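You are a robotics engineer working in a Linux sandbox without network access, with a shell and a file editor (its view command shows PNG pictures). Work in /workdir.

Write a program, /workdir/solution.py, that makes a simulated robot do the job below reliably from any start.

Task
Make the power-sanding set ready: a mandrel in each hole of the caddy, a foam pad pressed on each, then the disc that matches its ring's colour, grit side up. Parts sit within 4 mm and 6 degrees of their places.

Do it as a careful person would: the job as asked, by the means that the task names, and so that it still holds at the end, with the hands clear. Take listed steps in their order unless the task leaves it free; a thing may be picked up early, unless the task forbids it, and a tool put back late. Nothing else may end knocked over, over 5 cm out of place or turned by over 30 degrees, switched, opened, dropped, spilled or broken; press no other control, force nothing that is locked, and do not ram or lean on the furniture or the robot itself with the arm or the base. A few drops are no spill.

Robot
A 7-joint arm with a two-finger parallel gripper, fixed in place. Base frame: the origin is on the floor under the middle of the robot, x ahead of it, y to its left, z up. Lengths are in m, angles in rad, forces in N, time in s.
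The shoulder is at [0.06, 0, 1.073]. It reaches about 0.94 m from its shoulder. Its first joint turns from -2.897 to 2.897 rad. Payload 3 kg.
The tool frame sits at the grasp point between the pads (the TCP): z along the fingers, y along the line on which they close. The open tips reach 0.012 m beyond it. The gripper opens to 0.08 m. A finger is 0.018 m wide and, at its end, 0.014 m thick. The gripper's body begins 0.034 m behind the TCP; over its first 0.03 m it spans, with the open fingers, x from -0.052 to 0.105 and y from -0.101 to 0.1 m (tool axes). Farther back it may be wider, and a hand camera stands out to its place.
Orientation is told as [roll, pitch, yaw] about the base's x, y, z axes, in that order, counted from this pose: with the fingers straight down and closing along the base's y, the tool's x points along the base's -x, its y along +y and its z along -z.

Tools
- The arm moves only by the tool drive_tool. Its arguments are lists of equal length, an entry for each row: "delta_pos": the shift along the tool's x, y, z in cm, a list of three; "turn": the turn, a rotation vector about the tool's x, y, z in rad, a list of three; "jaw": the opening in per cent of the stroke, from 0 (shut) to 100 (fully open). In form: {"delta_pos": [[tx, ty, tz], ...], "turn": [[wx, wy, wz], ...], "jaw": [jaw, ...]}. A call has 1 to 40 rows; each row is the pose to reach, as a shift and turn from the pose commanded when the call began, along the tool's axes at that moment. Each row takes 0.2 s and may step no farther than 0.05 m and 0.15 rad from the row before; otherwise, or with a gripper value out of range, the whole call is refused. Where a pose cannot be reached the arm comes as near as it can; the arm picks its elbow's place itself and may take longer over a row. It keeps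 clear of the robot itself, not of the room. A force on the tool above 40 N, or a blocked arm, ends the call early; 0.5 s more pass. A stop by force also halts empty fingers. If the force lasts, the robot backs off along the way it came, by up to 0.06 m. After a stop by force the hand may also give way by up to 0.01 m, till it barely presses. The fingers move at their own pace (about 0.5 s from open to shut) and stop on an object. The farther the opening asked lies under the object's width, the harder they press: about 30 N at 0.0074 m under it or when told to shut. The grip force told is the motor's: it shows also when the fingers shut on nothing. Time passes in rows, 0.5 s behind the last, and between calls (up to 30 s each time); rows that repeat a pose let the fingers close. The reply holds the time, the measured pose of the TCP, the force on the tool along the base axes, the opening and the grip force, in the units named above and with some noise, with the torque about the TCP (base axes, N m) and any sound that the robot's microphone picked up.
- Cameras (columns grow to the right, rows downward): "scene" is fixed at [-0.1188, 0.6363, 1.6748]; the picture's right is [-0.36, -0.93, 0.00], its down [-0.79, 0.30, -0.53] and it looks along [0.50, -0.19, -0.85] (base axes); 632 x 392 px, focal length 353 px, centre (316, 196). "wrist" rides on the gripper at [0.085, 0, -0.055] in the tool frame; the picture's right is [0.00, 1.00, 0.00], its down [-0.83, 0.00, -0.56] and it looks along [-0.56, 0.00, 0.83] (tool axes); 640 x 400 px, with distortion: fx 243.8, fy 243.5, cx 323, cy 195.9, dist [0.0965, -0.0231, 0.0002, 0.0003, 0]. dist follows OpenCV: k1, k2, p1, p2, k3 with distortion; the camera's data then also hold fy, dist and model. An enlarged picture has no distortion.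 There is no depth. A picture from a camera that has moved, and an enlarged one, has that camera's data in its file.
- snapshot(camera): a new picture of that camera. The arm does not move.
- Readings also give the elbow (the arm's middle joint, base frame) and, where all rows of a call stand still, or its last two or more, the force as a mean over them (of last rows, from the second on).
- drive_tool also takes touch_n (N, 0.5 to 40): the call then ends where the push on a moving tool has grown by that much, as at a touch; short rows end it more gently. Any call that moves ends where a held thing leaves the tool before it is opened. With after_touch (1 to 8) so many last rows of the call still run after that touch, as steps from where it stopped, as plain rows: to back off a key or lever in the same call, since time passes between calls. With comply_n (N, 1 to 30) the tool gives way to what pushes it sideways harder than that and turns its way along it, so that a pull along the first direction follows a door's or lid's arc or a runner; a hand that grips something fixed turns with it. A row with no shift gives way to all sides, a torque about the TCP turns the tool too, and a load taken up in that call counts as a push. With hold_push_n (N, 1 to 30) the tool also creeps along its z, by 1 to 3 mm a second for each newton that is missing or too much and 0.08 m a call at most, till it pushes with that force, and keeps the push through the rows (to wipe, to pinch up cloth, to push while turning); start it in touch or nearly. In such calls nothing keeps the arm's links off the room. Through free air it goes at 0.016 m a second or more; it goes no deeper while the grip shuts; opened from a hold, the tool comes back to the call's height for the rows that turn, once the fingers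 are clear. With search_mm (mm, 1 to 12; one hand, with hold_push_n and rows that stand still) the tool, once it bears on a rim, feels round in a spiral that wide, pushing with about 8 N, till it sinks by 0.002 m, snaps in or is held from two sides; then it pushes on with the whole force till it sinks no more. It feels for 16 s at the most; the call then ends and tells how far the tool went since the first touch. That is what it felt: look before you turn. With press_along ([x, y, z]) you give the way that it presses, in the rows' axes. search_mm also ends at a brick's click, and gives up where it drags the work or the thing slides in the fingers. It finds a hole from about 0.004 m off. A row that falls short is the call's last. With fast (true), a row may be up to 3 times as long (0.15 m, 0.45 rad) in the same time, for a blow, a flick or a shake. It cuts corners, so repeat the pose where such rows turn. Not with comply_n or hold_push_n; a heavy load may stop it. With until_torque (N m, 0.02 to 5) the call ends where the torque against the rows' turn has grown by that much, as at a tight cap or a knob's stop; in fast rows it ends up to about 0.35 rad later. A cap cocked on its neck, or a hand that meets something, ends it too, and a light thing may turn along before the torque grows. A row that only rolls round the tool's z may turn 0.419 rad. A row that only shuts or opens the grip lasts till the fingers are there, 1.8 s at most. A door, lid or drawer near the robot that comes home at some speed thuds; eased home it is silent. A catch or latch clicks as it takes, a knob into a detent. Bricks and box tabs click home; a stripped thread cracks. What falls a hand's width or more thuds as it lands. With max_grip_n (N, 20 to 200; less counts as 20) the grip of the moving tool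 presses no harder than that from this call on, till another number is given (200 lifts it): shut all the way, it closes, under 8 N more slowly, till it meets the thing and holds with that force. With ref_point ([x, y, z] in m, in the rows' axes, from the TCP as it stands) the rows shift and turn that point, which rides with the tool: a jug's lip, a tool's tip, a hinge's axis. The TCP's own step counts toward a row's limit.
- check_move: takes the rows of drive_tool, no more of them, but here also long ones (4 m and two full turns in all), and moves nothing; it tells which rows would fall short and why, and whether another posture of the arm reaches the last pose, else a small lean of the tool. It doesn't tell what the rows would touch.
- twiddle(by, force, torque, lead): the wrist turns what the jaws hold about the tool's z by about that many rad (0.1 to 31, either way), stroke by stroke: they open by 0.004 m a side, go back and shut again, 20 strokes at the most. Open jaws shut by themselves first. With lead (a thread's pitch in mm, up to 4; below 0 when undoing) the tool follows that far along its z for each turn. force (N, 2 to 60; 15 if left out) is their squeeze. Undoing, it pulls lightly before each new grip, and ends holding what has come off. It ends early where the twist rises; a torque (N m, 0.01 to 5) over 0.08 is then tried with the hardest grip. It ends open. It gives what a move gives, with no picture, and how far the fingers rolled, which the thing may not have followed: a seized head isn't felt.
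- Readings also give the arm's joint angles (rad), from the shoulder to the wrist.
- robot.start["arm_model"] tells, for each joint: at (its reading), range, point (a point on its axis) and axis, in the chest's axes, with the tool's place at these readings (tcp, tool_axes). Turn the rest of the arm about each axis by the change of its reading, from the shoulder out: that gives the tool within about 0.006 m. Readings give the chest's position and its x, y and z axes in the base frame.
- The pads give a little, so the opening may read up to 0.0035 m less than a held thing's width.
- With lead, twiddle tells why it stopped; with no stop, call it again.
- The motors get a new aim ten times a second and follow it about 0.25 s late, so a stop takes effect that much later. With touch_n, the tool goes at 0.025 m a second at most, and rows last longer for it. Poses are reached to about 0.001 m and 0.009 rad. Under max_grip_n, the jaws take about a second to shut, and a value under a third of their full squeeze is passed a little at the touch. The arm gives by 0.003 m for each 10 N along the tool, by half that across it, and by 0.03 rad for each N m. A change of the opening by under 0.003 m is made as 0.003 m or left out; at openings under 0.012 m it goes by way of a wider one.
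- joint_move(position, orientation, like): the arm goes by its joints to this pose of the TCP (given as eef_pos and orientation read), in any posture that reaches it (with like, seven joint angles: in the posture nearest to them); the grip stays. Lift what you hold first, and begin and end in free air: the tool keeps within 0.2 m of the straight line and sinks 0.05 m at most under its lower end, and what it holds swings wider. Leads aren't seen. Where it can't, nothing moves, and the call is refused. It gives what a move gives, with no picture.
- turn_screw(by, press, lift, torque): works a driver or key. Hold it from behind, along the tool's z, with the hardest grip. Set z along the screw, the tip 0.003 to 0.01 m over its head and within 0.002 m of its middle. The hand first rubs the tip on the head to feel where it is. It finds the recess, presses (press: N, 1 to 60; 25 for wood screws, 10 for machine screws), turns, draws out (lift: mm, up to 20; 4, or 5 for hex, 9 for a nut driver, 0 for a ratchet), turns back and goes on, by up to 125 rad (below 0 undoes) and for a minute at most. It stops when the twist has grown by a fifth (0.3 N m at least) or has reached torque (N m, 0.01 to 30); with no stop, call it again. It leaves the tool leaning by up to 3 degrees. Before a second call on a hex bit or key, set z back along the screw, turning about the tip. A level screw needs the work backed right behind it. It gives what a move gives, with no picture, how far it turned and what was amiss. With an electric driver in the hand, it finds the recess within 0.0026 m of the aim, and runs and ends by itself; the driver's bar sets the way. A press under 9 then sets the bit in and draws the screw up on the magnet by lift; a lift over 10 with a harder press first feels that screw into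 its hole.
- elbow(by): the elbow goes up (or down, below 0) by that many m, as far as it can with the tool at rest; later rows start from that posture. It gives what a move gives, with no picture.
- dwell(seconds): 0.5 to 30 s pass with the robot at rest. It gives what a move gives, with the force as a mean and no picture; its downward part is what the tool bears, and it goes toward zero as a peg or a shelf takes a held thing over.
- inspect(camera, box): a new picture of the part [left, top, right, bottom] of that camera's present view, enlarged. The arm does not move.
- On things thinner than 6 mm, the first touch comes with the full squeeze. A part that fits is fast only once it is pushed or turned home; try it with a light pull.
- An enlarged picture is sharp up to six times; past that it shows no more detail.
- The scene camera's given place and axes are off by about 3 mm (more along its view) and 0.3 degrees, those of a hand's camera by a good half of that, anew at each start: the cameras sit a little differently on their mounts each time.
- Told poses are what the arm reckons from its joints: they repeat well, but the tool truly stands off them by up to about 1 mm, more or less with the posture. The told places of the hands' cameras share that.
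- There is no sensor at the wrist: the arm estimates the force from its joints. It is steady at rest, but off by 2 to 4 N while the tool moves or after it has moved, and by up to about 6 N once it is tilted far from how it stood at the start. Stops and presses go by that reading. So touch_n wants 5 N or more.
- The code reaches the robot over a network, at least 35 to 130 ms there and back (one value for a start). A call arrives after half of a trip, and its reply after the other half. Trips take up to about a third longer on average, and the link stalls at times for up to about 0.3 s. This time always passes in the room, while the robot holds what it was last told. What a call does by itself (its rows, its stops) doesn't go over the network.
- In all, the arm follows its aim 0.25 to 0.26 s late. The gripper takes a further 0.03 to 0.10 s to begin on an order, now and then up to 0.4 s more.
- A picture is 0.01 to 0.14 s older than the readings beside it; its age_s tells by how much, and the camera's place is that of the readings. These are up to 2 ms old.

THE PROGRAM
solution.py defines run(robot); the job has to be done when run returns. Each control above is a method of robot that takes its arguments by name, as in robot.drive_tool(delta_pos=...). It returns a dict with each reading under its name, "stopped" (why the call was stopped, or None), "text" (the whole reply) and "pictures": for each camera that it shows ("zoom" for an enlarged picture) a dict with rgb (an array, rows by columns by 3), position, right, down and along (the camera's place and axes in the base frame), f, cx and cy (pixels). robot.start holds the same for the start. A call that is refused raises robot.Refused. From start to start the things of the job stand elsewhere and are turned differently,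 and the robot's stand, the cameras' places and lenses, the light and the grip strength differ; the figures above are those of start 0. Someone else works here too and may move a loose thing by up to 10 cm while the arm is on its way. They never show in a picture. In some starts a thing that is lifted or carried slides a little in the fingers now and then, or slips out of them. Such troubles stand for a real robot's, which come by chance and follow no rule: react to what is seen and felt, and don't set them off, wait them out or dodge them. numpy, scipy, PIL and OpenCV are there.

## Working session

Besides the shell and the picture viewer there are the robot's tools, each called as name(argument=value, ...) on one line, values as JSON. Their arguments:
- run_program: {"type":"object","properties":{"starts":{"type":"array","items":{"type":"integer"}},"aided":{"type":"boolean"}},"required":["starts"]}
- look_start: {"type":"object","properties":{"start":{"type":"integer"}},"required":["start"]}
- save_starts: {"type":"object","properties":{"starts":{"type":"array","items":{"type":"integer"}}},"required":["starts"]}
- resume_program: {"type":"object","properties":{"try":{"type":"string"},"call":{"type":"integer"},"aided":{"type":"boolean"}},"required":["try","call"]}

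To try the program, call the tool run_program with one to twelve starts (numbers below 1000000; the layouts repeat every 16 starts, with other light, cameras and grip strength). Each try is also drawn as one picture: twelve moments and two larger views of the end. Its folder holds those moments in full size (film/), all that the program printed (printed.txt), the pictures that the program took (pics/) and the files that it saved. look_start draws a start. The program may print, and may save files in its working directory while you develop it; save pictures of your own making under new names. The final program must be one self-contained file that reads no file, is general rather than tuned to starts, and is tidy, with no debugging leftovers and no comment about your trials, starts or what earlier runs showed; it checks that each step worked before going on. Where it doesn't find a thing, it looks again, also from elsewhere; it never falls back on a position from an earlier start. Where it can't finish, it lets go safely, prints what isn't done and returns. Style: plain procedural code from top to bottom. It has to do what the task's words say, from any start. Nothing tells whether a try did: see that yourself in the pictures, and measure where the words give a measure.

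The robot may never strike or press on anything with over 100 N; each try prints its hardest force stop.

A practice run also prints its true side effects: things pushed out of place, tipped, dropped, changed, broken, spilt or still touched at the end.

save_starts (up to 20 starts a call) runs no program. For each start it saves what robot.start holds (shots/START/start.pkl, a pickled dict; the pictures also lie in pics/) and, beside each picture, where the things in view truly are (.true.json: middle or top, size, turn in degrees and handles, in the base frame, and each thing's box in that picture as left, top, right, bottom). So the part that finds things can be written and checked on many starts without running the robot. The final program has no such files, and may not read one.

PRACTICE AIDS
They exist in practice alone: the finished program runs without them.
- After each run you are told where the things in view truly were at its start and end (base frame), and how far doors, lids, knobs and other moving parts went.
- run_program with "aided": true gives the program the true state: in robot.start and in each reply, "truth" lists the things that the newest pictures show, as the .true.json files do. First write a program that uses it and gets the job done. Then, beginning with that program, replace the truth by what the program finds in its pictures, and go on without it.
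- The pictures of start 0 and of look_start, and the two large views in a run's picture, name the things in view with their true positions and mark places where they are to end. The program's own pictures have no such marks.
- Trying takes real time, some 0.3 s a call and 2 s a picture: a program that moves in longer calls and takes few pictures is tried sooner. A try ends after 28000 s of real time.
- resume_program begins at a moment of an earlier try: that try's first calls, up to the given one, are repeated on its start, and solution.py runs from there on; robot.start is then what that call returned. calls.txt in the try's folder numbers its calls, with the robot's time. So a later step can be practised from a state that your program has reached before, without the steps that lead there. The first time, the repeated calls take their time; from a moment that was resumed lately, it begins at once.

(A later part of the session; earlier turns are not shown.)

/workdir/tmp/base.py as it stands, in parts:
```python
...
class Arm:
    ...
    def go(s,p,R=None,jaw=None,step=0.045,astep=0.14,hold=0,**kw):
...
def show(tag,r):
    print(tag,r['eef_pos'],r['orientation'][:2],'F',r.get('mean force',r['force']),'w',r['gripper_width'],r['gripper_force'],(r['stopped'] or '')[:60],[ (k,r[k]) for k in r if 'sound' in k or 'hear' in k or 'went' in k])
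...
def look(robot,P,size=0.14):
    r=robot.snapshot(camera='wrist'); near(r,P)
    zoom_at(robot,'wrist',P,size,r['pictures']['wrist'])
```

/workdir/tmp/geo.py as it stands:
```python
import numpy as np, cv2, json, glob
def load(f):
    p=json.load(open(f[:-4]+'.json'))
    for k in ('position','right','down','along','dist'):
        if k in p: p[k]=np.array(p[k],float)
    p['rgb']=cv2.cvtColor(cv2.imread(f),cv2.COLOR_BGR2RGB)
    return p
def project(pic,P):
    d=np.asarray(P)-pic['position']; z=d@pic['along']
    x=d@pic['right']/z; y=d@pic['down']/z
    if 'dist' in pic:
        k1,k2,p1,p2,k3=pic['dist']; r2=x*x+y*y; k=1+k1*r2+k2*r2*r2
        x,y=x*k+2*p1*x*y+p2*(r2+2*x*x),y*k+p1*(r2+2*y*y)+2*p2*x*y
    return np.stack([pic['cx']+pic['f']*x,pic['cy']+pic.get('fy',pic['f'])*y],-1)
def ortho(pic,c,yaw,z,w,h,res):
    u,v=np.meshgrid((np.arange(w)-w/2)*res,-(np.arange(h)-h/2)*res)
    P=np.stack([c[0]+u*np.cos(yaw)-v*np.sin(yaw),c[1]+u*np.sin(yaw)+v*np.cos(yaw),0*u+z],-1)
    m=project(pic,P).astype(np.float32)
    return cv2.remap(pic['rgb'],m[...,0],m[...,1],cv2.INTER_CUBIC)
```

```bash
cd /workdir && cat src/e_job.py
```

```text
# ---------------------------------------------------------------- getting to know the table

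def overview(job, direction, radius=0.56, lean=-0.22):
    """A picture from high over the table, above everything on it."""
    height = max(job.table + 0.39, job.position[2])
    move(job, np.array([*job.position[:2], height]))
    move(job, np.array([*(SHOULDER + radius * heading(direction))[:2], height]), turn(direction * UP) @ DOWN @ turn([0, -lean, 0]))
    return look(job)


def locate_caddy(job):
    """The caddy's rough pose from the first pictures, else from a look round with the hand; or None."""
    centre, heights = SHOULDER + [0.4, 0.1, 0.0], np.arange(0.66, 0.92, 0.03)
    for camera in ("scene", "wrist"):
        pose, share = search_caddy(make_view(job.robot.start["pictures"][camera]), centre, 0.75, heights)
        if share > 0.7:
            return pose
    for direction in azimuth(job.position) + np.array([0, -0.6, -1.2, -1.8, 0.6, 1.2]):
        pose, share = search_caddy(overview(job, np.clip(direction, -2, 2)), centre, 0.75, heights)
        if share > 0.7:
            return pose
    return None


def set_caddy(job, pose):
    job.caddy, job.table = pose, pose[2] - CADDY_HEIGHT


def take_stock(job, view, centre, half):
    """Brings the list of loose parts up to date with what a view shows."""
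    for part in spot_parts(job, view, centre, half):
        middle = middle_of(part)
        seated = [other for stack in job.stacks for other in stack if other.kind == part.kind]
        if any(np.linalg.norm(at_height(view, middle, other.top[2]) - other.top) < 0.02 for other in seated):
            continue
        same = [other for other in job.loose if other.kind == part.kind and np.linalg.norm(middle_of(other) - middle) < 0.035]
        part.tries = 0
        if not same:
            job.loose.append(part)
        elif np.linalg.norm((middle_of(same[0]) - middle)[:2]) > 0.01 and part.share > 0.8:
            same[0].top, same[0].axis, same[0].colour = part.top, part.axis, part.colour


def study_table(job):
    """Finds the caddy, the colours of its rings, the camera's true place, the card, the trays and the parts."""
    pose = locate_caddy(job)
    if pose is None:
        return False
    set_caddy(job, pose)
    ahead = azimuth(pose)
    view = overview(job, ahead, np.linalg.norm((pose[:3] - SHOULDER)[:2]))
    pose, share = search_caddy(view, pose, 0.3, pose[2] + np.array([-0.03, 0.0, 0.03]))
    if share < 0.7:
        return False
    set_caddy(job, pose)
    job.rings, job.gain = read_rings([view], pose)
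    views = [look(job)]
    for radius in (0.62, 0.7):
        views.append(overview(job, ahead, radius))
        job.card = find_card(job, views)
        if job.card:
            break

    views = []
    for yaw, lean in ((-1.2, 0.0), (0.0, 0.25), (0.0, -0.45), (1.4, 0.0), (2.8, 0.0)):
        look_from(job, pose[:3], 0.25, lean, yaw)
        views.append(look(job))
    pose, mount, share = fit_mount(views, pose)
    if share < 0.7:
        return False
    set_caddy(job, pose)
    job.mount = mount
    job.rings, gain = read_rings(views, pose)
    job.gain = job.gain * gain

    views = survey(job, ((0.5, 0.6), (0.0, 0.62), (-0.5, 0.6), (-0.5, 0.46), (0.5, 0.46)))
    job.trays = find_trays(job, views)
    return True


def survey(job, stations):
    """Lists the loose parts from overviews at these directions from the caddy and distances from the shoulder."""
    views = []
    for direction, radius in stations:
        views.append(overview(job, azimuth(job.caddy) + direction, radius, -0.22 if radius < 0.65 else 0.0))
        take_stock(job, views[-1], views[-1].eye, 0.4)
    return views


def forget(job, part):
    job.loose = [other for other in job.loose if other is not part]


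# ---------------------------------------------------------------- picking up

def grip_for(kind, lean):
    """Where a part sits in the hand. A pad is held high enough for the fingertips to stay above its underside."""
    grip = leaning([0, 0, {"mandrel": 0.006, "pad": 0.0075, "disc": 0.008}[kind]], lean)
    depth = PROFILE[kind][1][1] / 2
    if kind == "pad":
        depth = 0.009 - (FINGER_END - grip.top[2]) * np.cos(lean) - FINGER_HALF * abs(np.sin(lean))
    grip.top += depth * grip.axis
    return grip


def seat_of(job, hole):
    """Where the top of the next part at a hole belongs."""
    stack = job.stacks[hole]
    kind = KINDS[len(stack)]
    return (stack[-1].top if stack else hole_places(job.caddy)[hole]) + PROFILE[kind][-1][1] * UP


def holes_for(job, part):
    return [hole for hole, stack in enumerate(job.stacks)
            if len(stack) == KINDS.index(part.kind) and (part.kind != "disc" or job.rings[hole] == part.colour)]


def plan_placing(job, part, grip, holes):
    """The best pose, with its hole, in which the hand can seat a part that it holds in this grip; or None."""
    poses = []
    for hole in holes:
        pose = best_pose(job, grip, seat_of(job, hole), UP, RELEASE, obstacles(job, [part, *job.stacks[hole]]))
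        if pose:
            pose.hole = hole
            poses.append(pose)
            if pose.cost < 0.4:
                break
    return min(poses, key=lambda pose: pose.cost, default=None)


def plan_grasp(job, part):
    """The best pose in which to take a part, such that it can be seated afterwards; or None."""
    best = None
    for lean in LEANS:
        cost = 1.5 * lean ** 2
        if best and cost > best.cost:
            break
        grip = grip_for(part.kind, lean)
        grasp = best_pose(job, grip, part.top, part.axis, OPEN, obstacles(job, [part]))
        if grasp is None or (best and cost + grasp.cost > best.cost):
            continue
        placing = plan_placing(job, part, grip, holes_for(job, part))
        if placing and (best is None or cost + grasp.cost + placing.cost < best.cost):
            best = Record(position=grasp.position, axes=grasp.axes, grip=grip, gap=grasp.gap,
                          cost=cost + grasp.cost + placing.cost)
    return best


def remeasure(job, part, views):
    """Measures a loose part anew. Returns whether it is still there."""
    fit = measure_part(job, views, part)
    if fit.share > 0.55:
        part.top, part.axis = fit.top, fit.axis
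    return fit.share > 0.55


def aligned(job, grip, top, axis):
    """The pose nearest to the hand's present one that brings a grip onto top and axis."""
    now = job.axes @ grip.axis
    side = np.cross(now, axis)
    axes = turn(side * angle_between(now, axis) / max(np.linalg.norm(side), 1e-9)) @ job.axes
    return top - axes @ grip.top, axes


def reach_for(job, part):
    """Brings the open fingers round a loose part, measuring it on the way down. Returns the grip, or None."""
    job.jaw = OPEN
    for _ in range(5):
        grasp = plan_grasp(job, part)
        if grasp is None:
            return None
        if not (travel(job, grasp.position + 0.06 * UP - 0.06 * grasp.axes[:, 2], grasp.axes)
                and can_reach(job, grasp.position, grasp.axes)):
            job.out_of_reach.append(grasp)
            continue
        take_stock(job, look(job), part.top, 0.18)
        views = [look(job, middle_of(part))]
        if not remeasure(job, part, views):
            forget(job, part)
            return None
        if not grasp_holds(job, part, grasp):
            continue
        position, axes = aligned(job, grasp.grip, part.top, part.axis)
        move(job, position + 0.035 * UP, axes)
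        views.append(look(job, middle_of(part)))
        if not (remeasure(job, part, views) and grasp_holds(job, part, grasp)):
            continue
        position, axes = aligned(job, grasp.grip, part.top, part.axis)
        move(job, position, axes, touch_n=8)
        seen = fit_part([look(job, middle_of(part))], part.kind, part.top, part.axis, 0.004, (0.005, 0.001, 0.03))
        if seen.share > 0.5 and np.linalg.norm(job.position - position) < 0.004:
            move(job, position + (seen.top - part.top) * [1, 1, 0], axes)
            return grasp.grip
        move(job, job.position + 0.05 * UP)
    return None


def grasp_holds(job, part, grasp):
    """Whether a planned grasp still suits the part as it was last measured."""
    position, axes = aligned(job, grasp.grip, part.top, part.axis)
    gap = clearances(obstacles(job, [part]), hand_points(OPEN), position[None], axes[None]).min()
    return (np.linalg.norm(position - grasp.position) < 0.02 and np.linalg.norm(rotation_between(axes, grasp.axes)) < 0.15
            and gap > min(grasp.gap, 0.003) - 0.0015 and stretch_of(position, axes) < REACH[1] + 0.001)


def is_holding(job):
    return job.reading["gripper_width"] > job.jaw + 0.0008 and job.reading["gripper_force"] > 2.5


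def measure_held(job):
    """Measures how the part sits in the fingers. Returns whether it is still held."""
    held = job.held
    view = look(job, job.position + job.axes @ middle_of(held), 0.038)
    if not is_holding(job):
        return False
    squeeze = None if held.kind == "disc" else (job.axes[:, 1], job.reading["gripper_width"])
    top, axis = job.position + job.axes @ held.top, job.axes @ held.axis
    fit = fit_part([view], held.kind, top, axis, 0.003, (0.004, 0.004, 0.06), squeeze)
    if fit.share < 0.75:
        others = [fit_part([view], held.kind, top, turn(tilt * job.axes[:, 1]) @ axis, 0.008, (0.01, 0.01, 0.2), squeeze)
                  for tilt in (0, -0.25, 0.25, -0.5, 0.5)]
        fit = max([fit, *others], key=lambda fit: fit.share)
    if fit.share > 0.45:
        held.top, held.axis = (fit.top - job.position) @ job.axes, fit.axis @ job.axes
    return True


def pick_up(job, part):
    """Takes a loose part and lifts it. Returns whether it is in the hand."""
    grip = reach_for(job, part)
    if grip is None:
        return False
    set_jaw(job, GRIP[part.kind])
    if is_holding(job):
        forget(job, part)
        job.held = Record(kind=part.kind, colour=part.colour, top=grip.top, axis=grip.axis)
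        move(job, job.position + 0.06 * UP, step=0.02)
        if measure_held(job):
            return True
    let_go(job)
    return False


def let_go(job):
    job.held = None
    set_jaw(job, RELEASE)
    move(job, job.position + 0.05 * UP, step=0.025)


# ---------------------------------------------------------------- seating

def measure_seat(job, hole):
    """Measures the ring or the topmost part at a hole, with the held part out of the way."""
    stack = job.stacks[hole]
    view = look(job, stack[-1].top if stack else hole_places(job.caddy)[hole], 0.05)
    if job.held:
        hide(view, part_points(job.held.kind, job.held.top, job.held.axis) @ job.axes.T + job.position)
    if stack:
        fit = fit_part([view], stack[-1].kind, stack[-1].top, UP, 0.003, (0.004, 0.0015, 0.02))
        place, share = fit.top, fit.share
    else:
        place, share = fit_edges([view], lambda values, _: ring_edges([values]), hole_places(job.caddy)[hole],
                                 [0.005, 0.005, 0.0015], np.geomspace(0.005, 0.0005, 7))
    return place + PROFILE[KINDS[len(stack)]][-1][1] * UP if share > 0.5 else None


def lower_mandrel(job, position, axes):
    """Puts the held mandrel's shank into the hole under it, feeling for the hole if it bears on the rim."""
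    entry = position + (MANDREL_LENGTH - PROFILE["mandrel"][-1][1] - 0.005) * UP
    free = stay(job, 2)
    move(job, entry, axes, 0.004)
    if stay(job, 2)[2] - free[2] > 4.5:
        move(job, job.position + 0.002 * UP)
        stay(job, 4, hold_push_n=8, search_mm=5, press_along=(-UP @ job.axes).tolist())
    if job.position[2] < entry[2] + 0.002:
        move(job, np.array([*job.position[:2], position[2] - 0.001]), step=0.005, touch_n=10)
    return abs(job.position[2] - position[2]) < 0.004


def seat(job):
    """Carries the held part to its place and sets it down there. Returns the hole, or None."""
    for _ in range(4):
        holes = sorted(holes_for(job, job.held), key=lambda hole: -np.linalg.norm(seat_of(job, hole) - SHOULDER))
        pose = plan_placing(job, job.held, job.held, holes)
        if pose is None:
            return None
        lift = (MANDREL_LENGTH - PROFILE["mandrel"][-1][1] if job.held.kind == "mandrel" else 0.0) * UP
        arrived = travel(job, pose.position + lift + 0.03 * UP - 0.055 * pose.axes[:, 2], pose.axes)
        if not is_holding(job):
            return None
        if not (arrived and can_reach(job, pose.position, pose.axes)):
            job.out_of_reach.append(pose)
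            continue
        top = measure_seat(job, pose.hole)
        if top is None:
            continue
        if not measure_held(job):
            return None
        position, axes = aligned(job, job.held, top, UP)
        move(job, position + lift + 0.012 * UP, axes, 0.025)
        if not measure_held(job):
            return None
        position, axes = aligned(job, job.held, top, UP)
        move(job, position + lift + 0.004 * UP, axes)
        if job.held.kind != "mandrel":
            move(job, position - 0.001 * UP, axes, 0.002, touch_n=6)
            return pose.hole
        move(job, position + lift + 0.003 * UP, axes)
        if lower_mandrel(job, position, axes):
            return pose.hole
        move(job, position + lift + 0.02 * UP, step=0.01)
    return None


def check_seated(job, hole, part):
    """Measures a part that was set down. Returns whether it sits straight on its hole."""
    view = look(job, middle_of(part))
    fit = fit_part([view], part.kind, part.top, UP, 0.003, (0.004, 0.003, 0.05))
    place = hole_places(job.caddy)[hole] + sum(PROFILE[kind][-1][1] for kind in KINDS[:KINDS.index(part.kind) + 1]) * UP
    part.top, part.axis = fit.top, fit.axis
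    return (fit.share > 0.55 and np.linalg.norm((fit.top - place)[:2]) < 0.0032 and abs(fit.top[2] - place[2]) < 0.003
            and angle_between(fit.axis, UP) < np.radians(4.5))


def press(job, hole):
    """Presses the topmost part at a hole with the shut fingertips. Returns whether the full push was felt."""
    part = job.stacks[hole][-1]
    for lean in LEANS[:7]:
        grip = leaning([0, 0, FINGER_END], lean)
        pose = best_pose(job, grip, part.top - 0.003 * UP, UP, 0.0, obstacles(job, job.stacks[hole]))
        if pose and pose.cost < 1.5:
            break
    else:
        return False
    job.jaw = 0.0
    if np.linalg.norm(rotation_between(job.axes, pose.axes)) > 0.2:
        travel(job, pose.position + 0.04 * UP, pose.axes)
    move(job, pose.position + 0.01 * UP, pose.axes)
    free = stay(job, 2)
    move(job, pose.position, pose.axes, 0.004)
    stay(job, 8, hold_push_n=PRESS, press_along=(-UP @ job.axes).tolist())
    push = stay(job, 2)[2] - free[2]
    move(job, pose.position + 0.07 * UP, step=0.025)
    job.jaw = OPEN
    stay(job)
    return push > 0.7 * PRESS


def fit_one(job, part):
    """Takes one loose part to its place, makes it fast and checks it."""
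    if not pick_up(job, part):
        return
    hole = seat(job)
    placed = job.held
    let_go(job)
    if hole is None:
        take_stock(job, look(job), job.position, 0.3)
        return
    placed.top, placed.axis = seat_of(job, hole), UP
    if not check_seated(job, hole, placed):
        take_stock(job, look(job), job.position, 0.3)
        return
    job.stacks[hole].append(placed)
    if placed.kind != "mandrel":
        press(job, hole)
        check_seated(job, hole, placed)


def next_part(job, kind):
    """The loose part to take next: those that need a leaning hand come first, while there is room for it."""
    parts = [part for part in job.loose if part.kind == kind and part.tries < 3 and holes_for(job, part)]
    return min(parts, default=None, key=lambda part: (
        part.tries, -angle_between(part.axis, UP) - 5 * max(0.0, np.linalg.norm((part.top - SHOULDER)[:2]) - 0.77),
        np.linalg.norm(part.top - job.caddy[:3])))


def run(robot):
    job = Record(robot=robot, jaw=OPEN, held=None, gain=1.0, mount=np.zeros(6), card=None, trays=[], loose=[],
                 stacks=[[] for _ in HOLES], out_of_reach=[], table=robot.start["eef_pos"][2] - 0.3)
    note(job, robot.start)
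    job.camera = make_view(robot.start["pictures"]["wrist"])
    job.camera.eye, job.camera.axes = (job.camera.eye - job.position) @ job.axes, job.camera.axes @ job.axes
    if not study_table(job):
        print("Not done: the caddy was not found.")
        return
    for level, kind in enumerate(KINDS):
        searches = 0
        while any(len(stack) == level for stack in job.stacks) and searches < 3:
            part = next_part(job, kind)
            if part is None:
                searches += 1
                survey(job, ((0.7, 0.5), (0.4, 0.7), (0.0, 0.45), (-0.4, 0.7), (-0.7, 0.5)))
                continue
            part.tries += 1
            fit_one(job, part)
    overview(job, azimuth(job.caddy), 0.45)
    for colour, stack in zip(job.rings, job.stacks):
        if len(stack) < len(KINDS):
            print(f"Not done: the {colour} ring lacks its {', '.join(KINDS[len(stack):])}.")
```

```bash
cd /workdir; cat tmp/lib.py; cat tmp/pc.py; ls; ls runs 2>/dev/null
```

```text
import sys,glob,json,pickle,time
exec(''.join(open(f).read() for f in sorted(glob.glob('/workdir/src/[a-y]_*.py'))))
from geo import load
def truths():
    for f in sorted(glob.glob('/workdir/runs/00[89]_*/truth.json'),key=lambda f:int(f.split('start')[1].split('/')[0])):
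        yield f[:-10],json.load(open(f))['things']
def true_pose(T):
    c=[t for t in T if t['name']=='mandrel caddy'][0]; y=np.radians(c['yaw'])
    return np.array([*(np.array(c['centre'])+0.008*heading(y+np.pi/2)+[0,0,.018]),y])
np.set_printoptions(precision=2,suppress=True,linewidth=170)
import os
def rundir(p): return sorted(glob.glob(f'/workdir/runs/{p}*'))[-1]+'/'
def picmap(d):
    calls=[int(l.split()[0]) for l in open(d+'calls.txt') if l.split()[-1] in('snapshot','inspect')]
    fs=sorted([f for f in glob.glob(d+'pics/*.png') if not os.path.basename(f).startswith('000_')],key=lambda f:int(os.path.basename(f).split('_')[0]))
    return dict(zip(calls,fs))
def sheet(ims,cols=3,w=480,gamma=1.0,labels=None):
    ims=[cv2.resize(i,(w,int(w*i.shape[0]/i.shape[1])),interpolation=cv2.INTER_AREA) for i in ims]
    if labels:
        for i,l in zip(ims,labels): cv2.putText(i,str(l),(3,15),0,0.5,(255,255,0),1)
    while len(ims)%cols: ims.append(ims[0]*0)
    rows=[]
    for k in range(0,len(ims),cols):
        h=max(i.shape[0] for i in ims[k:k+cols]); rows.append(np.hstack([cv2.copyMakeBorder(i,0,h-i.shape[0],0,0,0) for i in ims[k:k+cols]]))
    cv2.imwrite('/workdir/tmp/a.png',(255*(np.vstack(rows)[...,::-1]/255)**gamma).astype(np.uint8))
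def dumps(p,who=None):
    for d in sorted(glob.glob(f'/workdir/runs/{p}*')):
        d+='/'; M=picmap(d)
        for e in pickle.load(open(d+'dump.pkl','rb')):
            if who and e['who'] not in who: continue
            e['job']=Record(**e['job']); e['file']=M[e['call']]; e['dir']=d; e['job'].reading=e['reading']
            yield e
def view_of(e):
    j=e['job']; pic=load(e['file']); v=make_view(pic,j.gain,j.mount); v.raw=pic['rgb']
    for low,high,_ in hand_boxes(e['reading']['gripper_width'])[:4]: hide(v,box_corners(low,high)@j.axes.T+j.position)
    if j.card and 'wrist' in e['file']: hide(v,card_corners(j.card))
    return v
def dots(v,P,W,im,col=(0,255,0),r=14):
    for p,w in zip(project(v,P),W):
        if w>0: cv2.circle(im,tuple(np.int32(np.clip(p,-999,3000)*16)),r,col,-1,cv2.LINE_AA,4)
from lib import *
# pc.py RUN cols width gamma call call ...   (nearest earlier picture of each call)
d=rundir(sys.argv[1]); M=picmap(d)
ns=[max(k for k in M if k<=int(a)) for a in sys.argv[5:]]
sheet([load(M[n])['rgb'] for n in ns],int(sys.argv[2]),int(sys.argv[3]),float(sys.argv[4]),ns); print(ns)
build.sh
pics
runs
shots
solution.py
src
start0
tmp
002_start1
003_start0
004_start8
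005_start0
006_start0
007_start0
008_start0
008_start1
008_start2
008_start3
009_start10
009_start11
009_start12
009_start13
009_start14
009_start15
009_start4
009_start5
009_start6
009_start7
009_start8
009_start9
010_start0
011_start2
012_start2
013_start0
013_start8
013_start9
```

View /workdir/start0/pics/000_scene.png

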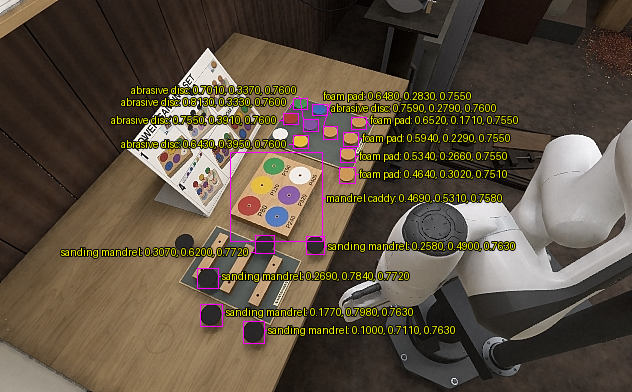

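```bash
cd /workdir && ls runs/012_start2 | head -20; cat runs/012_start2/log.txt | cut -c1-200 | sed -n 1,30p; ls runs/012_start2/film | head -30; python3 -c "
import json
T=json.load(open('runs/008_start0/truth.json'))
print(T.keys())
for t in T['things']: print(t)
" | cut -c1-260 | head -40
```

```text
calls.txt
film
film.png
log.txt
pics
printed.txt
solution.py
[33] survey loose [7, 6, 6]
[33] study_table caddy [509.3, 408.3, 775.5, 787.8] rygbpw card True trays 4 loose [7, 6, 6]
[33] plan_grasp mandrel black at [618.6, -69.6, 768.6] tilt 71.3 -> lean 33 yaw 22 gap 9.5 stretch 0.620 cost 0.84
[37] remeasure   1 views share 0.04 tilt 71.3 ERR [266.0, -420.0, -2.0] truetilt 0
[37] reach_for   False share 0.04 q [-0.0, 0.8, -0.0, 1.3, -0.1, 1.6, -0.3]
[37] plan_grasp mandrel black at [335.2, 348.7, 770.3] tilt 64.3 -> lean 39 yaw 43 gap -0.2 stretch 0.407 cost 3.61
[42] remeasure   1 views share 0.95 tilt 0.8 ERR [0.7, -0.1, -0.3] truetilt 0
[42] grasp_holds   no
[42] plan_grasp mandrel black at [331.5, 344.7, 786.2] tilt 0.8 -> lean 0 yaw 16 gap 18.7 stretch 0.357 cost 0.08
[46] remeasure   1 views share 0.91 tilt 0.6 ERR [0.6, -0.3, -0.6] truetilt 0
[48] remeasure   2 views share 0.94 tilt 0.4 ERR [0.5, -0.8, 0.1] truetilt 0
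[51] reach_for   True share 0.94 q [0.5, 0.3, 0.3, 2.6, -0.4, 0.3, -0.0]
[54] measure_held   True share 0.98 top [3.7, -0.4, 1.2] axis [0.2, -0.6] w 32.0 f 39 ERR [-0.1, -2.2, 1.2] truetilt 1
[57] measure_seat   hole 5 [-0.1, -0.8, 0.5]
[58] measure_held   True share 0.95 top [3.7, -0.4, 1.2] axis [0.1, -0.5] w 32.0 f 38 ERR [-0.5, -2.5, 1.0] truetilt 1
[60] measure_held   True share 0.97 top [3.8, -0.4, 1.1] axis [0.0, -0.6] w 32.0 f 38 ERR [-0.6, -2.7, 0.5] truetilt 1
[67]   STOP drive_tool stopped in row 4: it sank and bears again, or is held from two sides; the commanded pose is now the measured o {} [0.5988, 0.4332, 0.8013] 0.032
[67] stay   ['hold_push_n', 'search_mm', 'press_along'] F [-1.5, -2.2, 3.8] z 0.8013
[68] lower_mandrel   True off [-1.4, -1.8, 1.2]
[71] check_seated   True share 0.94 off [0.1, -0.3, 22.9] tilt 0.2 ERR [0.4, 0.3, -1.2] truetilt 0
[71] plan_grasp mandrel black at [327.4, 750.3, 781.0] tilt 2.2 -> lean 10 yaw 5 gap 19.9 stretch 0.687 cost 0.14
[75] remeasure   1 views share 0.96 tilt 0.1 ERR [1.0, -0.5, -0.3] truetilt 0
[77] remeasure   2 views share 0.77 tilt 1.2 ERR [1.4, 0.0, -1.0] truetilt 0
[80] reach_for   True share 0.88 q [1.0, 1.1, 0.3, 1.2, -0.4, 0.7, 0.1]
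[83] measure_held   True share 0.78 top [1.2, -0.0, -0.3] axis [-10.7, 0.5] w 32.8 f 35 ERR [0.1, -1.3, 0.3] truetilt 1
[86] measure_seat   hole 2 [0.5, -0.4, -0.0]
[87] measure_held   True share 0.79 top [1.6, 0.0, -0.6] axis [-10.9, 0.6] w 32.8 f 35 ERR [1.0, -2.3, 0.4] truetilt 2
[89] measure_held   True share 0.80 top [1.7, 0.0, -0.7] axis [-10.9, 0.7] w 32.8 f 35 ERR [0.2, -2.2, 0.3] truetilt 2
[96]   STOP drive_tool stopped in row 4: it sank and bears again, or is held from two sides; the commanded pose is now the measured o {} [0.5341, 0.4969, 0.7992] 0.0328
[96] stay   ['hold_push_n', 'search_mm', 'press_along'] F [-1.1, -2.9, 4.2] z 0.7992
00_0s.png
01_37s.png
02_68s.png
03_109s.png
04_136s.png
05_193s.png
06_247s.png
07_351s.png
08_435s.png
09_597s.png
10_701s.png
11_810s.png
dict_keys(['things', 'log'])
{'name': 'mandrel caddy', 'centre': [0.469, 0.531, 0.758], 'size': [0.25, 0.19, 0.036], 'yaw': -45.0, 'tilt': 0, 'foot_top_z': [0.74, 0.776]}
{'name': 'sanding mandrel', 'centre': [0.177, 0.798, 0.763], 'size': [0.05, 0.05, 0.047], 'yaw': 35.0, 'tilt': 0, 'foot_top_z': [0.74, 0.787]}
{'name': 'foam pad', 'centre': [0.464, 0.302, 0.751], 'size': [0.05, 0.05, 0.012], 'yaw': -124.0, 'tilt': 12, 'foot_top_z': [0.739, 0.763]}
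{'name': 'abrasive disc', 'centre': [0.755, 0.391, 0.76], 'size': [0.052, 0.052, 0.005], 'yaw': -45.0, 'tilt': 0, 'foot_top_z': [0.758, 0.763]}
{'name': 'sanding mandrel', 'centre': [0.307, 0.62, 0.772], 'size': [0.05, 0.05, 0.047], 'yaw': -126.0, 'tilt': 0, 'foot_top_z': [0.749, 0.796]}
{'name': 'foam pad', 'centre': [0.594, 0.229, 0.755], 'size': [0.05, 0.05, 0.012], 'yaw': -45.0, 'tilt': 0, 'foot_top_z': [0.749, 0.761]}
{'name': 'abrasive disc', 'centre': [0.643, 0.395, 0.76], 'size': [0.052, 0.052, 0.005], 'yaw': -45.0, 'tilt': 0, 'foot_top_z': [0.758, 0.763]}
{'name': 'sanding mandrel', 'centre': [0.1, 0.711, 0.763], 'size': [0.05, 0.05, 0.047], 'yaw': -108.0, 'tilt': 0, 'foot_top_z': [0.74, 0.787]}
{'name': 'foam pad', 'centre': [0.652, 0.171, 0.755], 'size': [0.05, 0.05, 0.012], 'yaw': -45.0, 'tilt': 0, 'foot_top_z': [0.749, 0.761]}
{'name': 'abrasive disc', 'centre': [0.813, 0.333, 0.76], 'size': [0.052, 0.052, 0.005], 'yaw': -45.0, 'tilt': 0, 'foot_top_z': [0.758, 0.763]}
{'name': 'sanding mandrel', 'centre': [0.258, 0.49, 0.763], 'size': [0.05, 0.05, 0.047], 'yaw': -148.0, 'tilt': 0, 'foot_top_z': [0.74, 0.787]}
{'name': 'foam pad', 'centre': [0.534, 0.266, 0.755], 'size': [0.05, 0.05, 0.012], 'yaw': 130.0, 'tilt': 0, 'foot_top_z': [0.749, 0.761]}
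{'name': 'abrasive disc', 'centre': [0.759, 0.279, 0.76], 'size': [0.052, 0.052, 0.005], 'yaw': -45.0, 'tilt': 0, 'foot_top_z': [0.758, 0.763]}
{'name': 'sanding mandrel', 'centre': [0.269, 0.784, 0.772], 'size': [0.05, 0.05, 0.047], 'yaw': -50.0, 'tilt': 0, 'foot_top_z': [0.749, 0.796]}
{'name': 'foam pad', 'centre': [0.648, 0.283, 0.755], 'size': [0.05, 0.05, 0.012], 'yaw': -45.0, 'tilt': 0, 'foot_top_z': [0.749, 0.761]}
{'name': 'abrasive disc', 'centre': [0.701, 0.337, 0.76], 'size': [0.052, 0.052, 0.005], 'yaw': -45.0, 'tilt': 0, 'foot_top_z': [0.758, 0.763]}
{'name': 'sanding mandrel', 'centre': [0.396, 0.824, 0.763], 'size': [0.05, 0.05, 0.047], 'yaw': -150.0, 'tilt': 0, 'foot_top_z': [0.74, 0.787]}
{'name': 'foam pad', 'centre': [0.723, 0.135, 0.746], 'size': [0.05, 0.05, 0.012], 'yaw': -178.0, 'tilt': 0, 'foot_top_z': [0.74, 0.752]}
```

```bash
cd /workdir && cat tmp/base.py; sed -n 298,316p runs/012_start2/calls.txt | cut -c1-150; cat tmp/t6.py; ls tmp
```

```text
import numpy as np, cv2, pickle
from scipy.spatial.transform import Rotation as Rot
R0=np.diag([-1.,1.,-1.])
def rot_of(o): return Rot.from_euler('xyz',o).as_matrix()@R0
def down(yaw): return rot_of([0,0,yaw])
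class Arm:
    def __init__(s,robot):
        s.r=robot; s.last=robot.start; s.jaw=100
        s.sync()
    def sync(s):
        s.p=np.array(s.last['eef_pos'],float); s.R=rot_of(s.last['orientation'])
    def go(s,p,R=None,jaw=None,step=0.045,astep=0.14,hold=0,**kw):
        p=np.array(p,float); R=s.R if R is None else R
        if jaw is not None: s.jaw=jaw
        while True:
            d=s.R.T@(p-s.p); w=Rot.from_matrix(s.R.T@R).as_rotvec()
            n=max(1,int(np.ceil(max(np.linalg.norm(d)/step,np.linalg.norm(w)/astep))))
            m=min(n,40-hold)
            f=[(i+1)/n for i in range(m)]+[m/n]*hold
            s.last=s.r.drive_tool(delta_pos=[list(map(float,d*100*a)) for a in f],turn=[list(map(float,w*a)) for a in f],jaw=[float(s.jaw)]*len(f),**kw)
            if s.last['stopped']:
                s.sync(); return s.last
            s.p=s.p+s.R@d*f[-1]; s.R=s.R@Rot.from_rotvec(w*f[-1]).as_matrix()
            if m==n: return s.last
def zoom_at(robot,cam,P,size,pic):
    d=np.array(P)-pic['position']; z=d@pic['along']
    x=d@pic['right']/z; y=d@pic['down']/z
    if 'dist' in pic:
        r2=x*x+y*y; k=1+pic['dist'][0]*r2+pic['dist'][1]*r2*r2; x*=k;y*=k
    u=pic['cx']+pic['f']*x; v=pic['cy']+pic['f']*y
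    w=size*pic['f']/z/2; h=w*0.62
    H,W=pic['rgb'].shape[:2]
    return robot.inspect(camera=cam,box=[max(0,int(u-w)),max(0,int(v-h)),min(W,int(u+w)),min(H,int(v+h))])
def show(tag,r):
    print(tag,r['eef_pos'],r['orientation'][:2],'F',r.get('mean force',r['force']),'w',r['gripper_width'],r['gripper_force'],(r['stopped'] or '')[:60],[ (k,r[k]) for k in r if 'sound' in k or 'hear' in k or 'went' in k])
def near(r,p,d=0.04):
    for t in r['truth']:
        if np.linalg.norm(np.array(t['centre'])[:2]-np.array(p)[:2])<d: print('    ',t['name'],t['centre'],t['tilt'],t['foot_top_z'])
def look(robot,P,size=0.14):
    r=robot.snapshot(camera='wrist'); near(r,P)
    zoom_at(robot,'wrist',P,size,r['pictures']['wrist'])
298 401.7 s drive_tool
299 401.9 s inspect
300 402.9 s drive_tool
301 404.5 s drive_tool
302 406.1 s drive_tool
303 407.6 s drive_tool
304 407.7 s inspect
305 408.8 s drive_tool
306 409.8 s drive_tool
307 411.3 s drive_tool
308 413.5 s drive_tool
309 414.6 s drive_tool
310 416.0 s drive_tool
311 417.6 s drive_tool
312 417.8 s inspect
313 421.8 s drive_tool
314 422.0 s check_move
315 422.1 s snapshot
316 423.7 s inspect
from lib import *
import copy
ims=[];lab=[]
sp=eval(sys.argv[1]); kinds=sys.argv[2].split(','); show=[int(a) for a in sys.argv[3:]]
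cur=None
for e in dumps('013',['measure_held']):
    j=e['job']; h=j.held
    if h.kind not in kinds: continue
    if abs(h.top[1])==0: 
        nom=copy.deepcopy(h); cur=copy.deepcopy(h); n=0
        print('\n%s %d %s lean %3.0f'%(e['dir'][-3:-1],e['call'],h.kind[0],np.degrees(np.arcsin(-h.axis[0]))),end='')
    n+=1
    if n>3: continue
    v=view_of(e); w=e['reading']['gripper_width']; f=e['reading']['gripper_force']
    p=Record(kind=h.kind,top=j.position+j.axes@cur.top,axis=j.axes@cur.axis)
    r=fit_part([v],p,0.003,sp,j.axes[:,1],None if h.kind=='disc' else w+0.0004+2e-5*f)
    cur.top=(r.top-j.position)@j.axes; cur.axis=r.axis@j.axes
    X=np.cross([0,1,0],nom.axis); d=middle_of(cur)-middle_of(nom)
    print(' | %5.1f %4.1f %4.1f t %5.1f %4.1f s%.2f'%(d@X*1e3,d[1]*1e3,d@nom.axis*1e3,cur.axis@X*57.3,cur.axis[1]*57.3,r.share),end='')
    if e['call'] in show:
        im=(255*(v.raw/255)**.6).astype(np.uint8); P,D,W=r.model(r.values,v); dots(v,P,W,im); ims.append(im); lab.append(e['call'])
print()
if ims: sheet(ims[:6],3,560,1,lab)
a.png
base.py
col.py
geo.py
lib.py
m0.png
m1.png
mo.py
mont.py
pc.py
t1.py
t2.py
t3.py
t4.py
t5.py
t6.py
```

```bash
cd /workdir && cat tmp/base.py > solution.py && cat >> solution.py <<'E'
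def run(robot):
    a=Arm(robot) if 'eef_pos' in robot.start else None
    if a is None:
        r=robot.dwell(seconds=0.5); robot.start.update(r); a=Arm(robot)
    a.jaw=72.5
    P=[0.533,0.498,0.8]
    show('start',a.last); look(robot,P)
    p=a.p.copy()
    show('down',a.go([p[0],p[1],float(ZG)],step=0.02))
    show('grip',a.go(a.p,jaw=44,hold=4))
    show('lift',a.go(a.p+[0,0,0.012],step=0.004,hold=2)); look(robot,P)
    show('lift',a.go(a.p+[0,0,0.03],step=0.01,hold=2)); look(robot,P)
ZG=0.8135
E
grep -n "^\[30[0-9]\]\|^\[31[0-2]\]\|^\[29[0-9]\]" runs/012_start2/log.txt | cut -c1-180
```

```text
113:[290] reach_for   True share 0.93 q [-0.1, 0.5, 0.3, 2.3, -0.5, 0.3, -2.0]
114:[293] measure_held   True share 0.89 top [-0.8, -0.2, 3.1] axis [-1.4, 0.7] w 36.4 f 10 ERR [0.1, 0.2, -0.6] truetilt 0
115:[296] measure_seat   hole 2 [-0.3, 0.3, -0.2]
116:[297] measure_held   True share 0.89 top [-0.5, -0.3, 2.9] axis [-1.7, 0.7] w 36.4 f 10 ERR [0.2, -0.1, -0.1] truetilt 2
117:[299] measure_held   True share 0.99 top [0.8, -0.4, 5.5] axis [-0.6, 0.2] w 36.4 f 10 ERR [1.8, -0.6, -0.4] truetilt 2
118:[301]   STOP drive_tool stopped in row 4: the force on the tool changed by as much as was asked; the commanded pose now lies on the ro {} [0.5332, 0.4971, 0.817] 0.0364
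119:[304] check_seated   True share 0.99 off [-0.3, -0.3, 34.7] tilt 0.3 ERR [0.8, 0.1, -0.8] truetilt 0
120:[308] stay   ['hold_push_n', 'press_along'] F [-5.8, -7.0, 20.9] z 0.8232
121:[311] press   True
122:[312] check_seated   True share 0.98 off [-0.3, -0.2, 35.0] tilt 0.3 ERR [0.8, 0.2, -0.5] truetilt 0
123:[312] plan_grasp pad orange at [808.4, 2.8, 753.5] tilt 17.3 -> lean -18 yaw 127 gap 7.0 stretch 0.669 cost 0.44
```

resume_program(try="012_start2", call=304, aided=true)

```text
start 2: the program ran to its end; ended at 415 s after 10 calls; force stops 0; side effects: sm pad0 is still touched; picture: runs/014_start2/film.png
truly, at the start (base frame, m): mandrel caddy middle [0.514, 0.403, 0.758], turned 45.0 degrees; foam pad middle [0.526, 0.169, 0.746], turned 57.0 degrees; abrasive disc middle [0.826, 0.249, 0.76], turned -45.0 degrees; sanding mandrel middle [0.225, 0.436, 0.763], turned 73.0 degrees; foam pad middle [0.676, 0.057, 0.755], turned 22.0 degrees; abrasive disc middle [0.714, 0.253, 0.76], turned -45.0 degrees; sanding mandrel middle [0.326, 0.746, 0.763], turned -84.0 degrees; foam pad middle [0.726, -0.047, 0.752], turned 26.0 degrees; abrasive disc middle [0.884, 0.191, 0.76], turned -45.0 degrees; sanding mandrel middle [0.331, 0.345, 0.763], turned -37.0 degrees; foam pad middle [0.597, 0.202, 0.754], turned -142.0 degrees; abrasive disc middle [0.83, 0.138, 0.76], turned -45.0 degrees; sanding mandrel middle [0.376, 0.656, 0.772], turned -45.0 degrees; foam pad middle [0.718, 0.142, 0.755], turned -45.0 degrees; abrasive disc middle [0.772, 0.195, 0.76], turned -45.0 degrees; sanding mandrel middle [0.44, 0.593, 0.772], turned -45.0 degrees
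truly, at the end (base frame, m): mandrel caddy middle [0.514, 0.403, 0.758], turned 45.0 degrees; sanding mandrel middle [0.42, 0.384, 0.776], turned -6.0 degrees; foam pad middle [0.532, 0.497, 0.846], turned 81.0 degrees; abrasive disc middle [0.826, 0.249, 0.76], turned -45.0 degrees; sanding mandrel middle [0.541, 0.376, 0.776], turned 45.0 degrees; foam pad middle [0.676, 0.057, 0.755], turned 22.0 degrees; abrasive disc middle [0.714, 0.253, 0.76], turned -45.0 degrees; sanding mandrel middle [0.532, 0.497, 0.816], turned -75.0 degrees; foam pad middle [0.598, 0.434, 0.805], turned 92.0 degrees; abrasive disc middle [0.884, 0.191, 0.76], turned -45.0 degrees; sanding mandrel middle [0.598, 0.433, 0.776], turned -47.0 degrees; foam pad middle [0.597, 0.202, 0.754], turned -142.0 degrees; abrasive disc middle [0.83, 0.138, 0.76], turned -45.0 degrees; sanding mandrel middle [0.475, 0.441, 0.776], turned -67.0 degrees; foam pad middle [0.718, 0.142, 0.755], turned -45.0 degrees; abrasive disc middle [0.772, 0.195, 0.76], turned -45.0 degrees
start [0.5335, 0.4975, 0.8673] [0.003, -0.016] F [-0.7, 0.2, -0.8] w 0.0584 0.1  []
     foam pad [0.532, 0.497, 0.805] 0 [0.799, 0.811]
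     sanding mandrel [0.532, 0.497, 0.776] 0 [0.752, 0.799]
down [0.5335, 0.4977, 0.8134] [0.003, -0.016] F [0.2, 0.7, 0.5] w 0.0584 0.1  []
grip [0.5336, 0.4976, 0.8145] [0.005, -0.014] F [-0.14, -0.9, 1.72] w 0.0372 8.6  []
lift [0.5333, 0.4975, 0.8253] [0.005, -0.016] F [0.19, 0.01, -1.27] w 0.0372 8.3  []
     foam pad [0.531, 0.498, 0.816] 0 [0.81, 0.822]
     sanding mandrel [0.532, 0.498, 0.786] 0 [0.763, 0.81]
lift [0.5334, 0.497, 0.8549] [0.005, -0.016] F [0.27, -0.65, 0.57] w 0.0372 8.5  []
     foam pad [0.532, 0.497, 0.846] 0 [0.84, 0.852]
     sanding mandrel [0.532, 0.497, 0.816] 0 [0.793, 0.84]
```

```bash
cd /workdir && sed -i 's/a.jaw=72.5/a.jaw=85/' solution.py && sed -i "s/    show('lift',a.go(a.p+\[0,0,0.03\],step=0.01,hold=2)); look(robot,P)/    show('lift',a.go(a.p+[0,0,0.004],step=0.01,hold=2)); look(robot,P)/" solution.py && tail -12 solution.py
```

```text
    a=Arm(robot) if 'eef_pos' in robot.start else None
    if a is None:
        r=robot.dwell(seconds=0.5); robot.start.update(r); a=Arm(robot)
    a.jaw=85
    P=[0.533,0.498,0.8]
    show('start',a.last); look(robot,P)
    p=a.p.copy()
    show('down',a.go([p[0],p[1],float(ZG)],step=0.02))
    show('grip',a.go(a.p,jaw=44,hold=4))
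    show('lift',a.go(a.p+[0,0,0.012],step=0.004,hold=2)); look(robot,P)
    show('lift',a.go(a.p+[0,0,0.004],step=0.01,hold=2)); look(robot,P)
ZG=0.8135
```

resume_program(try="012_start2", call=312, aided=true)

```text
start 2: the program ran to its end; ended at 425 s after 10 calls; force stops 0; side effects: sm pad0 is still touched; picture: runs/015_start2/film.png
truly, at the start (base frame, m): mandrel caddy middle [0.514, 0.403, 0.758], turned 45.0 degrees; foam pad middle [0.526, 0.169, 0.746], turned 57.0 degrees; abrasive disc middle [0.826, 0.249, 0.76], turned -45.0 degrees; sanding mandrel middle [0.225, 0.436, 0.763], turned 73.0 degrees; foam pad middle [0.676, 0.057, 0.755], turned 22.0 degrees; abrasive disc middle [0.714, 0.253, 0.76], turned -45.0 degrees; sanding mandrel middle [0.326, 0.746, 0.763], turned -84.0 degrees; foam pad middle [0.726, -0.047, 0.752], turned 26.0 degrees; abrasive disc middle [0.884, 0.191, 0.76], turned -45.0 degrees; sanding mandrel middle [0.331, 0.345, 0.763], turned -37.0 degrees; foam pad middle [0.597, 0.202, 0.754], turned -142.0 degrees; abrasive disc middle [0.83, 0.138, 0.76], turned -45.0 degrees; sanding mandrel middle [0.376, 0.656, 0.772], turned -45.0 degrees; foam pad middle [0.718, 0.142, 0.755], turned -45.0 degrees; abrasive disc middle [0.772, 0.195, 0.76], turned -45.0 degrees; sanding mandrel middle [0.44, 0.593, 0.772], turned -45.0 degrees
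truly, at the end (base frame, m): mandrel caddy middle [0.514, 0.403, 0.758], turned 45.0 degrees; sanding mandrel middle [0.42, 0.384, 0.776], turned -6.0 degrees; foam pad middle [0.532, 0.496, 0.82], turned 81.0 degrees; abrasive disc middle [0.826, 0.249, 0.76], turned -45.0 degrees; sanding mandrel middle [0.541, 0.376, 0.776], turned 45.0 degrees; foam pad middle [0.676, 0.057, 0.755], turned 22.0 degrees; abrasive disc middle [0.714, 0.253, 0.76], turned -45.0 degrees; sanding mandrel middle [0.532, 0.497, 0.776], turned -75.0 degrees; foam pad middle [0.598, 0.434, 0.805], turned 92.0 degrees; abrasive disc middle [0.884, 0.191, 0.76], turned -45.0 degrees; sanding mandrel middle [0.598, 0.433, 0.776], turned -47.0 degrees; foam pad middle [0.597, 0.202, 0.754], turned -142.0 degrees; abrasive disc middle [0.83, 0.138, 0.76], turned -45.0 degrees; sanding mandrel middle [0.475, 0.441, 0.776], turned -67.0 degrees; foam pad middle [0.718, 0.142, 0.755], turned -45.0 degrees; abrasive disc middle [0.772, 0.195, 0.76], turned -45.0 degrees
start [0.5322, 0.4963, 0.8774] [-0.004, 0.0] F [0.9, -0.2, -1.2] w 0.068 0.1  []
     foam pad [0.532, 0.497, 0.805] 0 [0.799, 0.811]
     sanding mandrel [0.533, 0.498, 0.776] 0 [0.752, 0.799]
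down [0.532, 0.496, 0.8126] [-0.002, 0.0] F [0.7, 0.2, 1.1] w 0.068 0.1  []
grip [0.5318, 0.4967, 0.8147] [-0.007, 0.0] F [-0.48, 0.74, 2.25] w 0.0372 8.9  []
lift [0.5324, 0.4961, 0.8254] [-0.004, 0.0] F [-0.73, -0.08, -0.56] w 0.0372 8.2  []
     foam pad [0.532, 0.496, 0.816] 0 [0.81, 0.822]
     sanding mandrel [0.532, 0.497, 0.776] 0 [0.752, 0.799]
lift [0.5324, 0.4962, 0.8293] [-0.004, 0.0] F [-0.11, 0.89, -0.31] w 0.0372 8.3  []
     foam pad [0.532, 0.496, 0.82] 0 [0.814, 0.826]
     sanding mandrel [0.532, 0.497, 0.776] 0 [0.752, 0.799]
```

```bash
cd /workdir && cat tmp/base.py > solution.py && cat >> solution.py <<'E'
def run(robot):
    r=robot.dwell(seconds=0.5); robot.start.update(r); a=Arm(robot)
    a.jaw=85
    P=[0.533,0.498,0.8]
    p=a.p.copy()
    a.go([p[0],p[1],0.8145],step=0.02)
    show('grip',a.go(a.p,jaw=40,hold=4))
    for i in range(8):
        show('lift',a.go(a.p+[0,0,0.001],step=0.004,hold=3))
    look(robot,P)
    a.go(a.p+[0,0,0.05],step=0.02)
    show('aside',a.go(a.p+[-0.1,0.05,0.0],step=0.02))
    a.go([a.p[0],a.p[1],0.765],step=0.02); a.go(a.p,jaw=85,hold=4); a.go([a.p[0],a.p[1],0.88],step=0.02)
    a.go([p[0],p[1],0.88]);a.go([p[0],p[1],0.8])
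    show('grip',a.go(a.p,jaw=30,hold=4))
    for i in range(10):
        show('lift',a.go(a.p+[0,0,0.001],step=0.004,hold=3))
    look(robot,P)
E
```

```text
(no output)
```

resume_program(try="012_start2", call=312, aided=true)

```text
start 2: the program ran to its end; ended at 462 s after 33 calls; force stops 1, the hardest at 40 N; side effects: sm mandrel2 is still touched; picture: runs/016_start2/film.png
truly, at the start (base frame, m): mandrel caddy middle [0.514, 0.403, 0.758], turned 45.0 degrees; foam pad middle [0.526, 0.169, 0.746], turned 57.0 degrees; abrasive disc middle [0.826, 0.249, 0.76], turned -45.0 degrees; sanding mandrel middle [0.225, 0.436, 0.763], turned 73.0 degrees; foam pad middle [0.676, 0.057, 0.755], turned 22.0 degrees; abrasive disc middle [0.714, 0.253, 0.76], turned -45.0 degrees; sanding mandrel middle [0.326, 0.746, 0.763], turned -84.0 degrees; foam pad middle [0.726, -0.047, 0.752], turned 26.0 degrees; abrasive disc middle [0.884, 0.191, 0.76], turned -45.0 degrees; sanding mandrel middle [0.331, 0.345, 0.763], turned -37.0 degrees; foam pad middle [0.597, 0.202, 0.754], turned -142.0 degrees; abrasive disc middle [0.83, 0.138, 0.76], turned -45.0 degrees; sanding mandrel middle [0.376, 0.656, 0.772], turned -45.0 degrees; foam pad middle [0.718, 0.142, 0.755], turned -45.0 degrees; abrasive disc middle [0.772, 0.195, 0.76], turned -45.0 degrees; sanding mandrel middle [0.44, 0.593, 0.772], turned -45.0 degrees
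truly, at the end (base frame, m): mandrel caddy middle [0.514, 0.403, 0.758], turned 45.0 degrees; sanding mandrel middle [0.42, 0.384, 0.776], turned -6.0 degrees; foam pad middle [0.432, 0.546, 0.755], turned 81.0 degrees; abrasive disc middle [0.826, 0.249, 0.76], turned -45.0 degrees; sanding mandrel middle [0.541, 0.376, 0.776], turned 45.0 degrees; foam pad middle [0.676, 0.057, 0.755], turned 22.0 degrees; abrasive disc middle [0.714, 0.253, 0.76], turned -45.0 degrees; sanding mandrel middle [0.532, 0.497, 0.785], turned -76.0 degrees; foam pad middle [0.598, 0.434, 0.805], turned 92.0 degrees; abrasive disc middle [0.884, 0.191, 0.76], turned -45.0 degrees; sanding mandrel middle [0.598, 0.433, 0.776], turned -47.0 degrees; foam pad middle [0.597, 0.202, 0.754], turned -142.0 degrees; abrasive disc middle [0.83, 0.138, 0.76], turned -45.0 degrees; sanding mandrel middle [0.475, 0.441, 0.776], turned -67.0 degrees; foam pad middle [0.718, 0.142, 0.755], turned -45.0 degrees; abrasive disc middle [0.772, 0.195, 0.76], turned -45.0 degrees
grip [0.5328, 0.4964, 0.8156] [-0.005, 0.003] F [0.88, 0.5, 1.44] w 0.0344 13.8  []
lift [0.5328, 0.4965, 0.8156] [-0.005, 0.0] F [0.32, 0.58, -0.08] w 0.0344 13.8  []
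lift [0.5326, 0.4967, 0.8165] [-0.004, 0.0] F [-0.25, 0.29, -1.49] w 0.0344 13.4  []
lift [0.5324, 0.4968, 0.8174] [-0.004, 0.0] F [-0.71, 0.76, -1.24] w 0.0344 13.1  []
lift [0.5325, 0.4969, 0.8184] [-0.004, 0.0] F [-0.35, 1.01, -0.22] w 0.0344 13.0  []
lift [0.5324, 0.4966, 0.8194] [-0.004, 0.0] F [-0.49, -0.07, 0.35] w 0.0344 13.0  []
lift [0.5325, 0.4967, 0.82] [-0.004, 0.0] F [-1.77, -0.44, 0.0] w 0.0344 13.0  []
lift [0.5322, 0.4967, 0.8213] [-0.005, 0.0] F [-0.53, -0.85, 0.36] w 0.0344 12.9  []
lift [0.5324, 0.4968, 0.8221] [-0.005, 0.0] F [-0.29, -0.94, 0.5] w 0.0344 13.0  []
     foam pad [0.531, 0.497, 0.812] 0 [0.806, 0.818]
     sanding mandrel [0.532, 0.497, 0.776] 0 [0.752, 0.799]
aside [0.4323, 0.5461, 0.8723] [-0.004, 0.002] F [0.7, -0.4, 0.8] w 0.0344 13.0  []
grip [0.5324, 0.4965, 0.7996] [-0.005, 0.002] F [0.37, -0.4, -0.63] w 0.0324 38.3  []
lift [0.5321, 0.4964, 0.8003] [-0.005, 0.002] F [-0.51, -1.04, -0.6] w 0.0324 38.6  []
lift [0.5323, 0.4964, 0.8014] [-0.005, 0.002] F [-0.11, -0.68, -0.86] w 0.0324 38.8  []
lift [0.532, 0.4966, 0.8026] [-0.005, 0.002] F [-0.05, 1.13, -1.42] w 0.0324 39.4  []
lift [0.5321, 0.4965, 0.8035] [-0.005, 0.002] F [-0.32, 0.91, -0.72] w 0.0324 38.2  []
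lift [0.5321, 0.4966, 0.8041] [-0.005, 0.002] F [-0.53, 0.98, -0.1] w 0.0324 38.6  []
lift [0.532, 0.4965, 0.8052] [-0.005, 0.002] F [0.66, -0.14, -0.92] w 0.0324 38.2  []
lift [0.5321, 0.4965, 0.8062] [-0.005, 0.002] F [1.26, 0.76, -1.11] w 0.0324 38.8  []
lift [0.532, 0.4966, 0.8071] [-0.005, 0.002] F [0.65, -0.35, -0.45] w 0.0324 38.5  []
lift [0.5322, 0.4966, 0.8083] [-0.005, 0.002] F [1.23, 0.13, 0.1] w 0.0324 38.6  []
lift [0.532, 0.4966, 0.8094] [-0.005, 0.002] F [1.44, -0.14, 0.02] w 0.0324 38.9  []
     sanding mandrel [0.532, 0.497, 0.785] 1 [0.761, 0.809]
```

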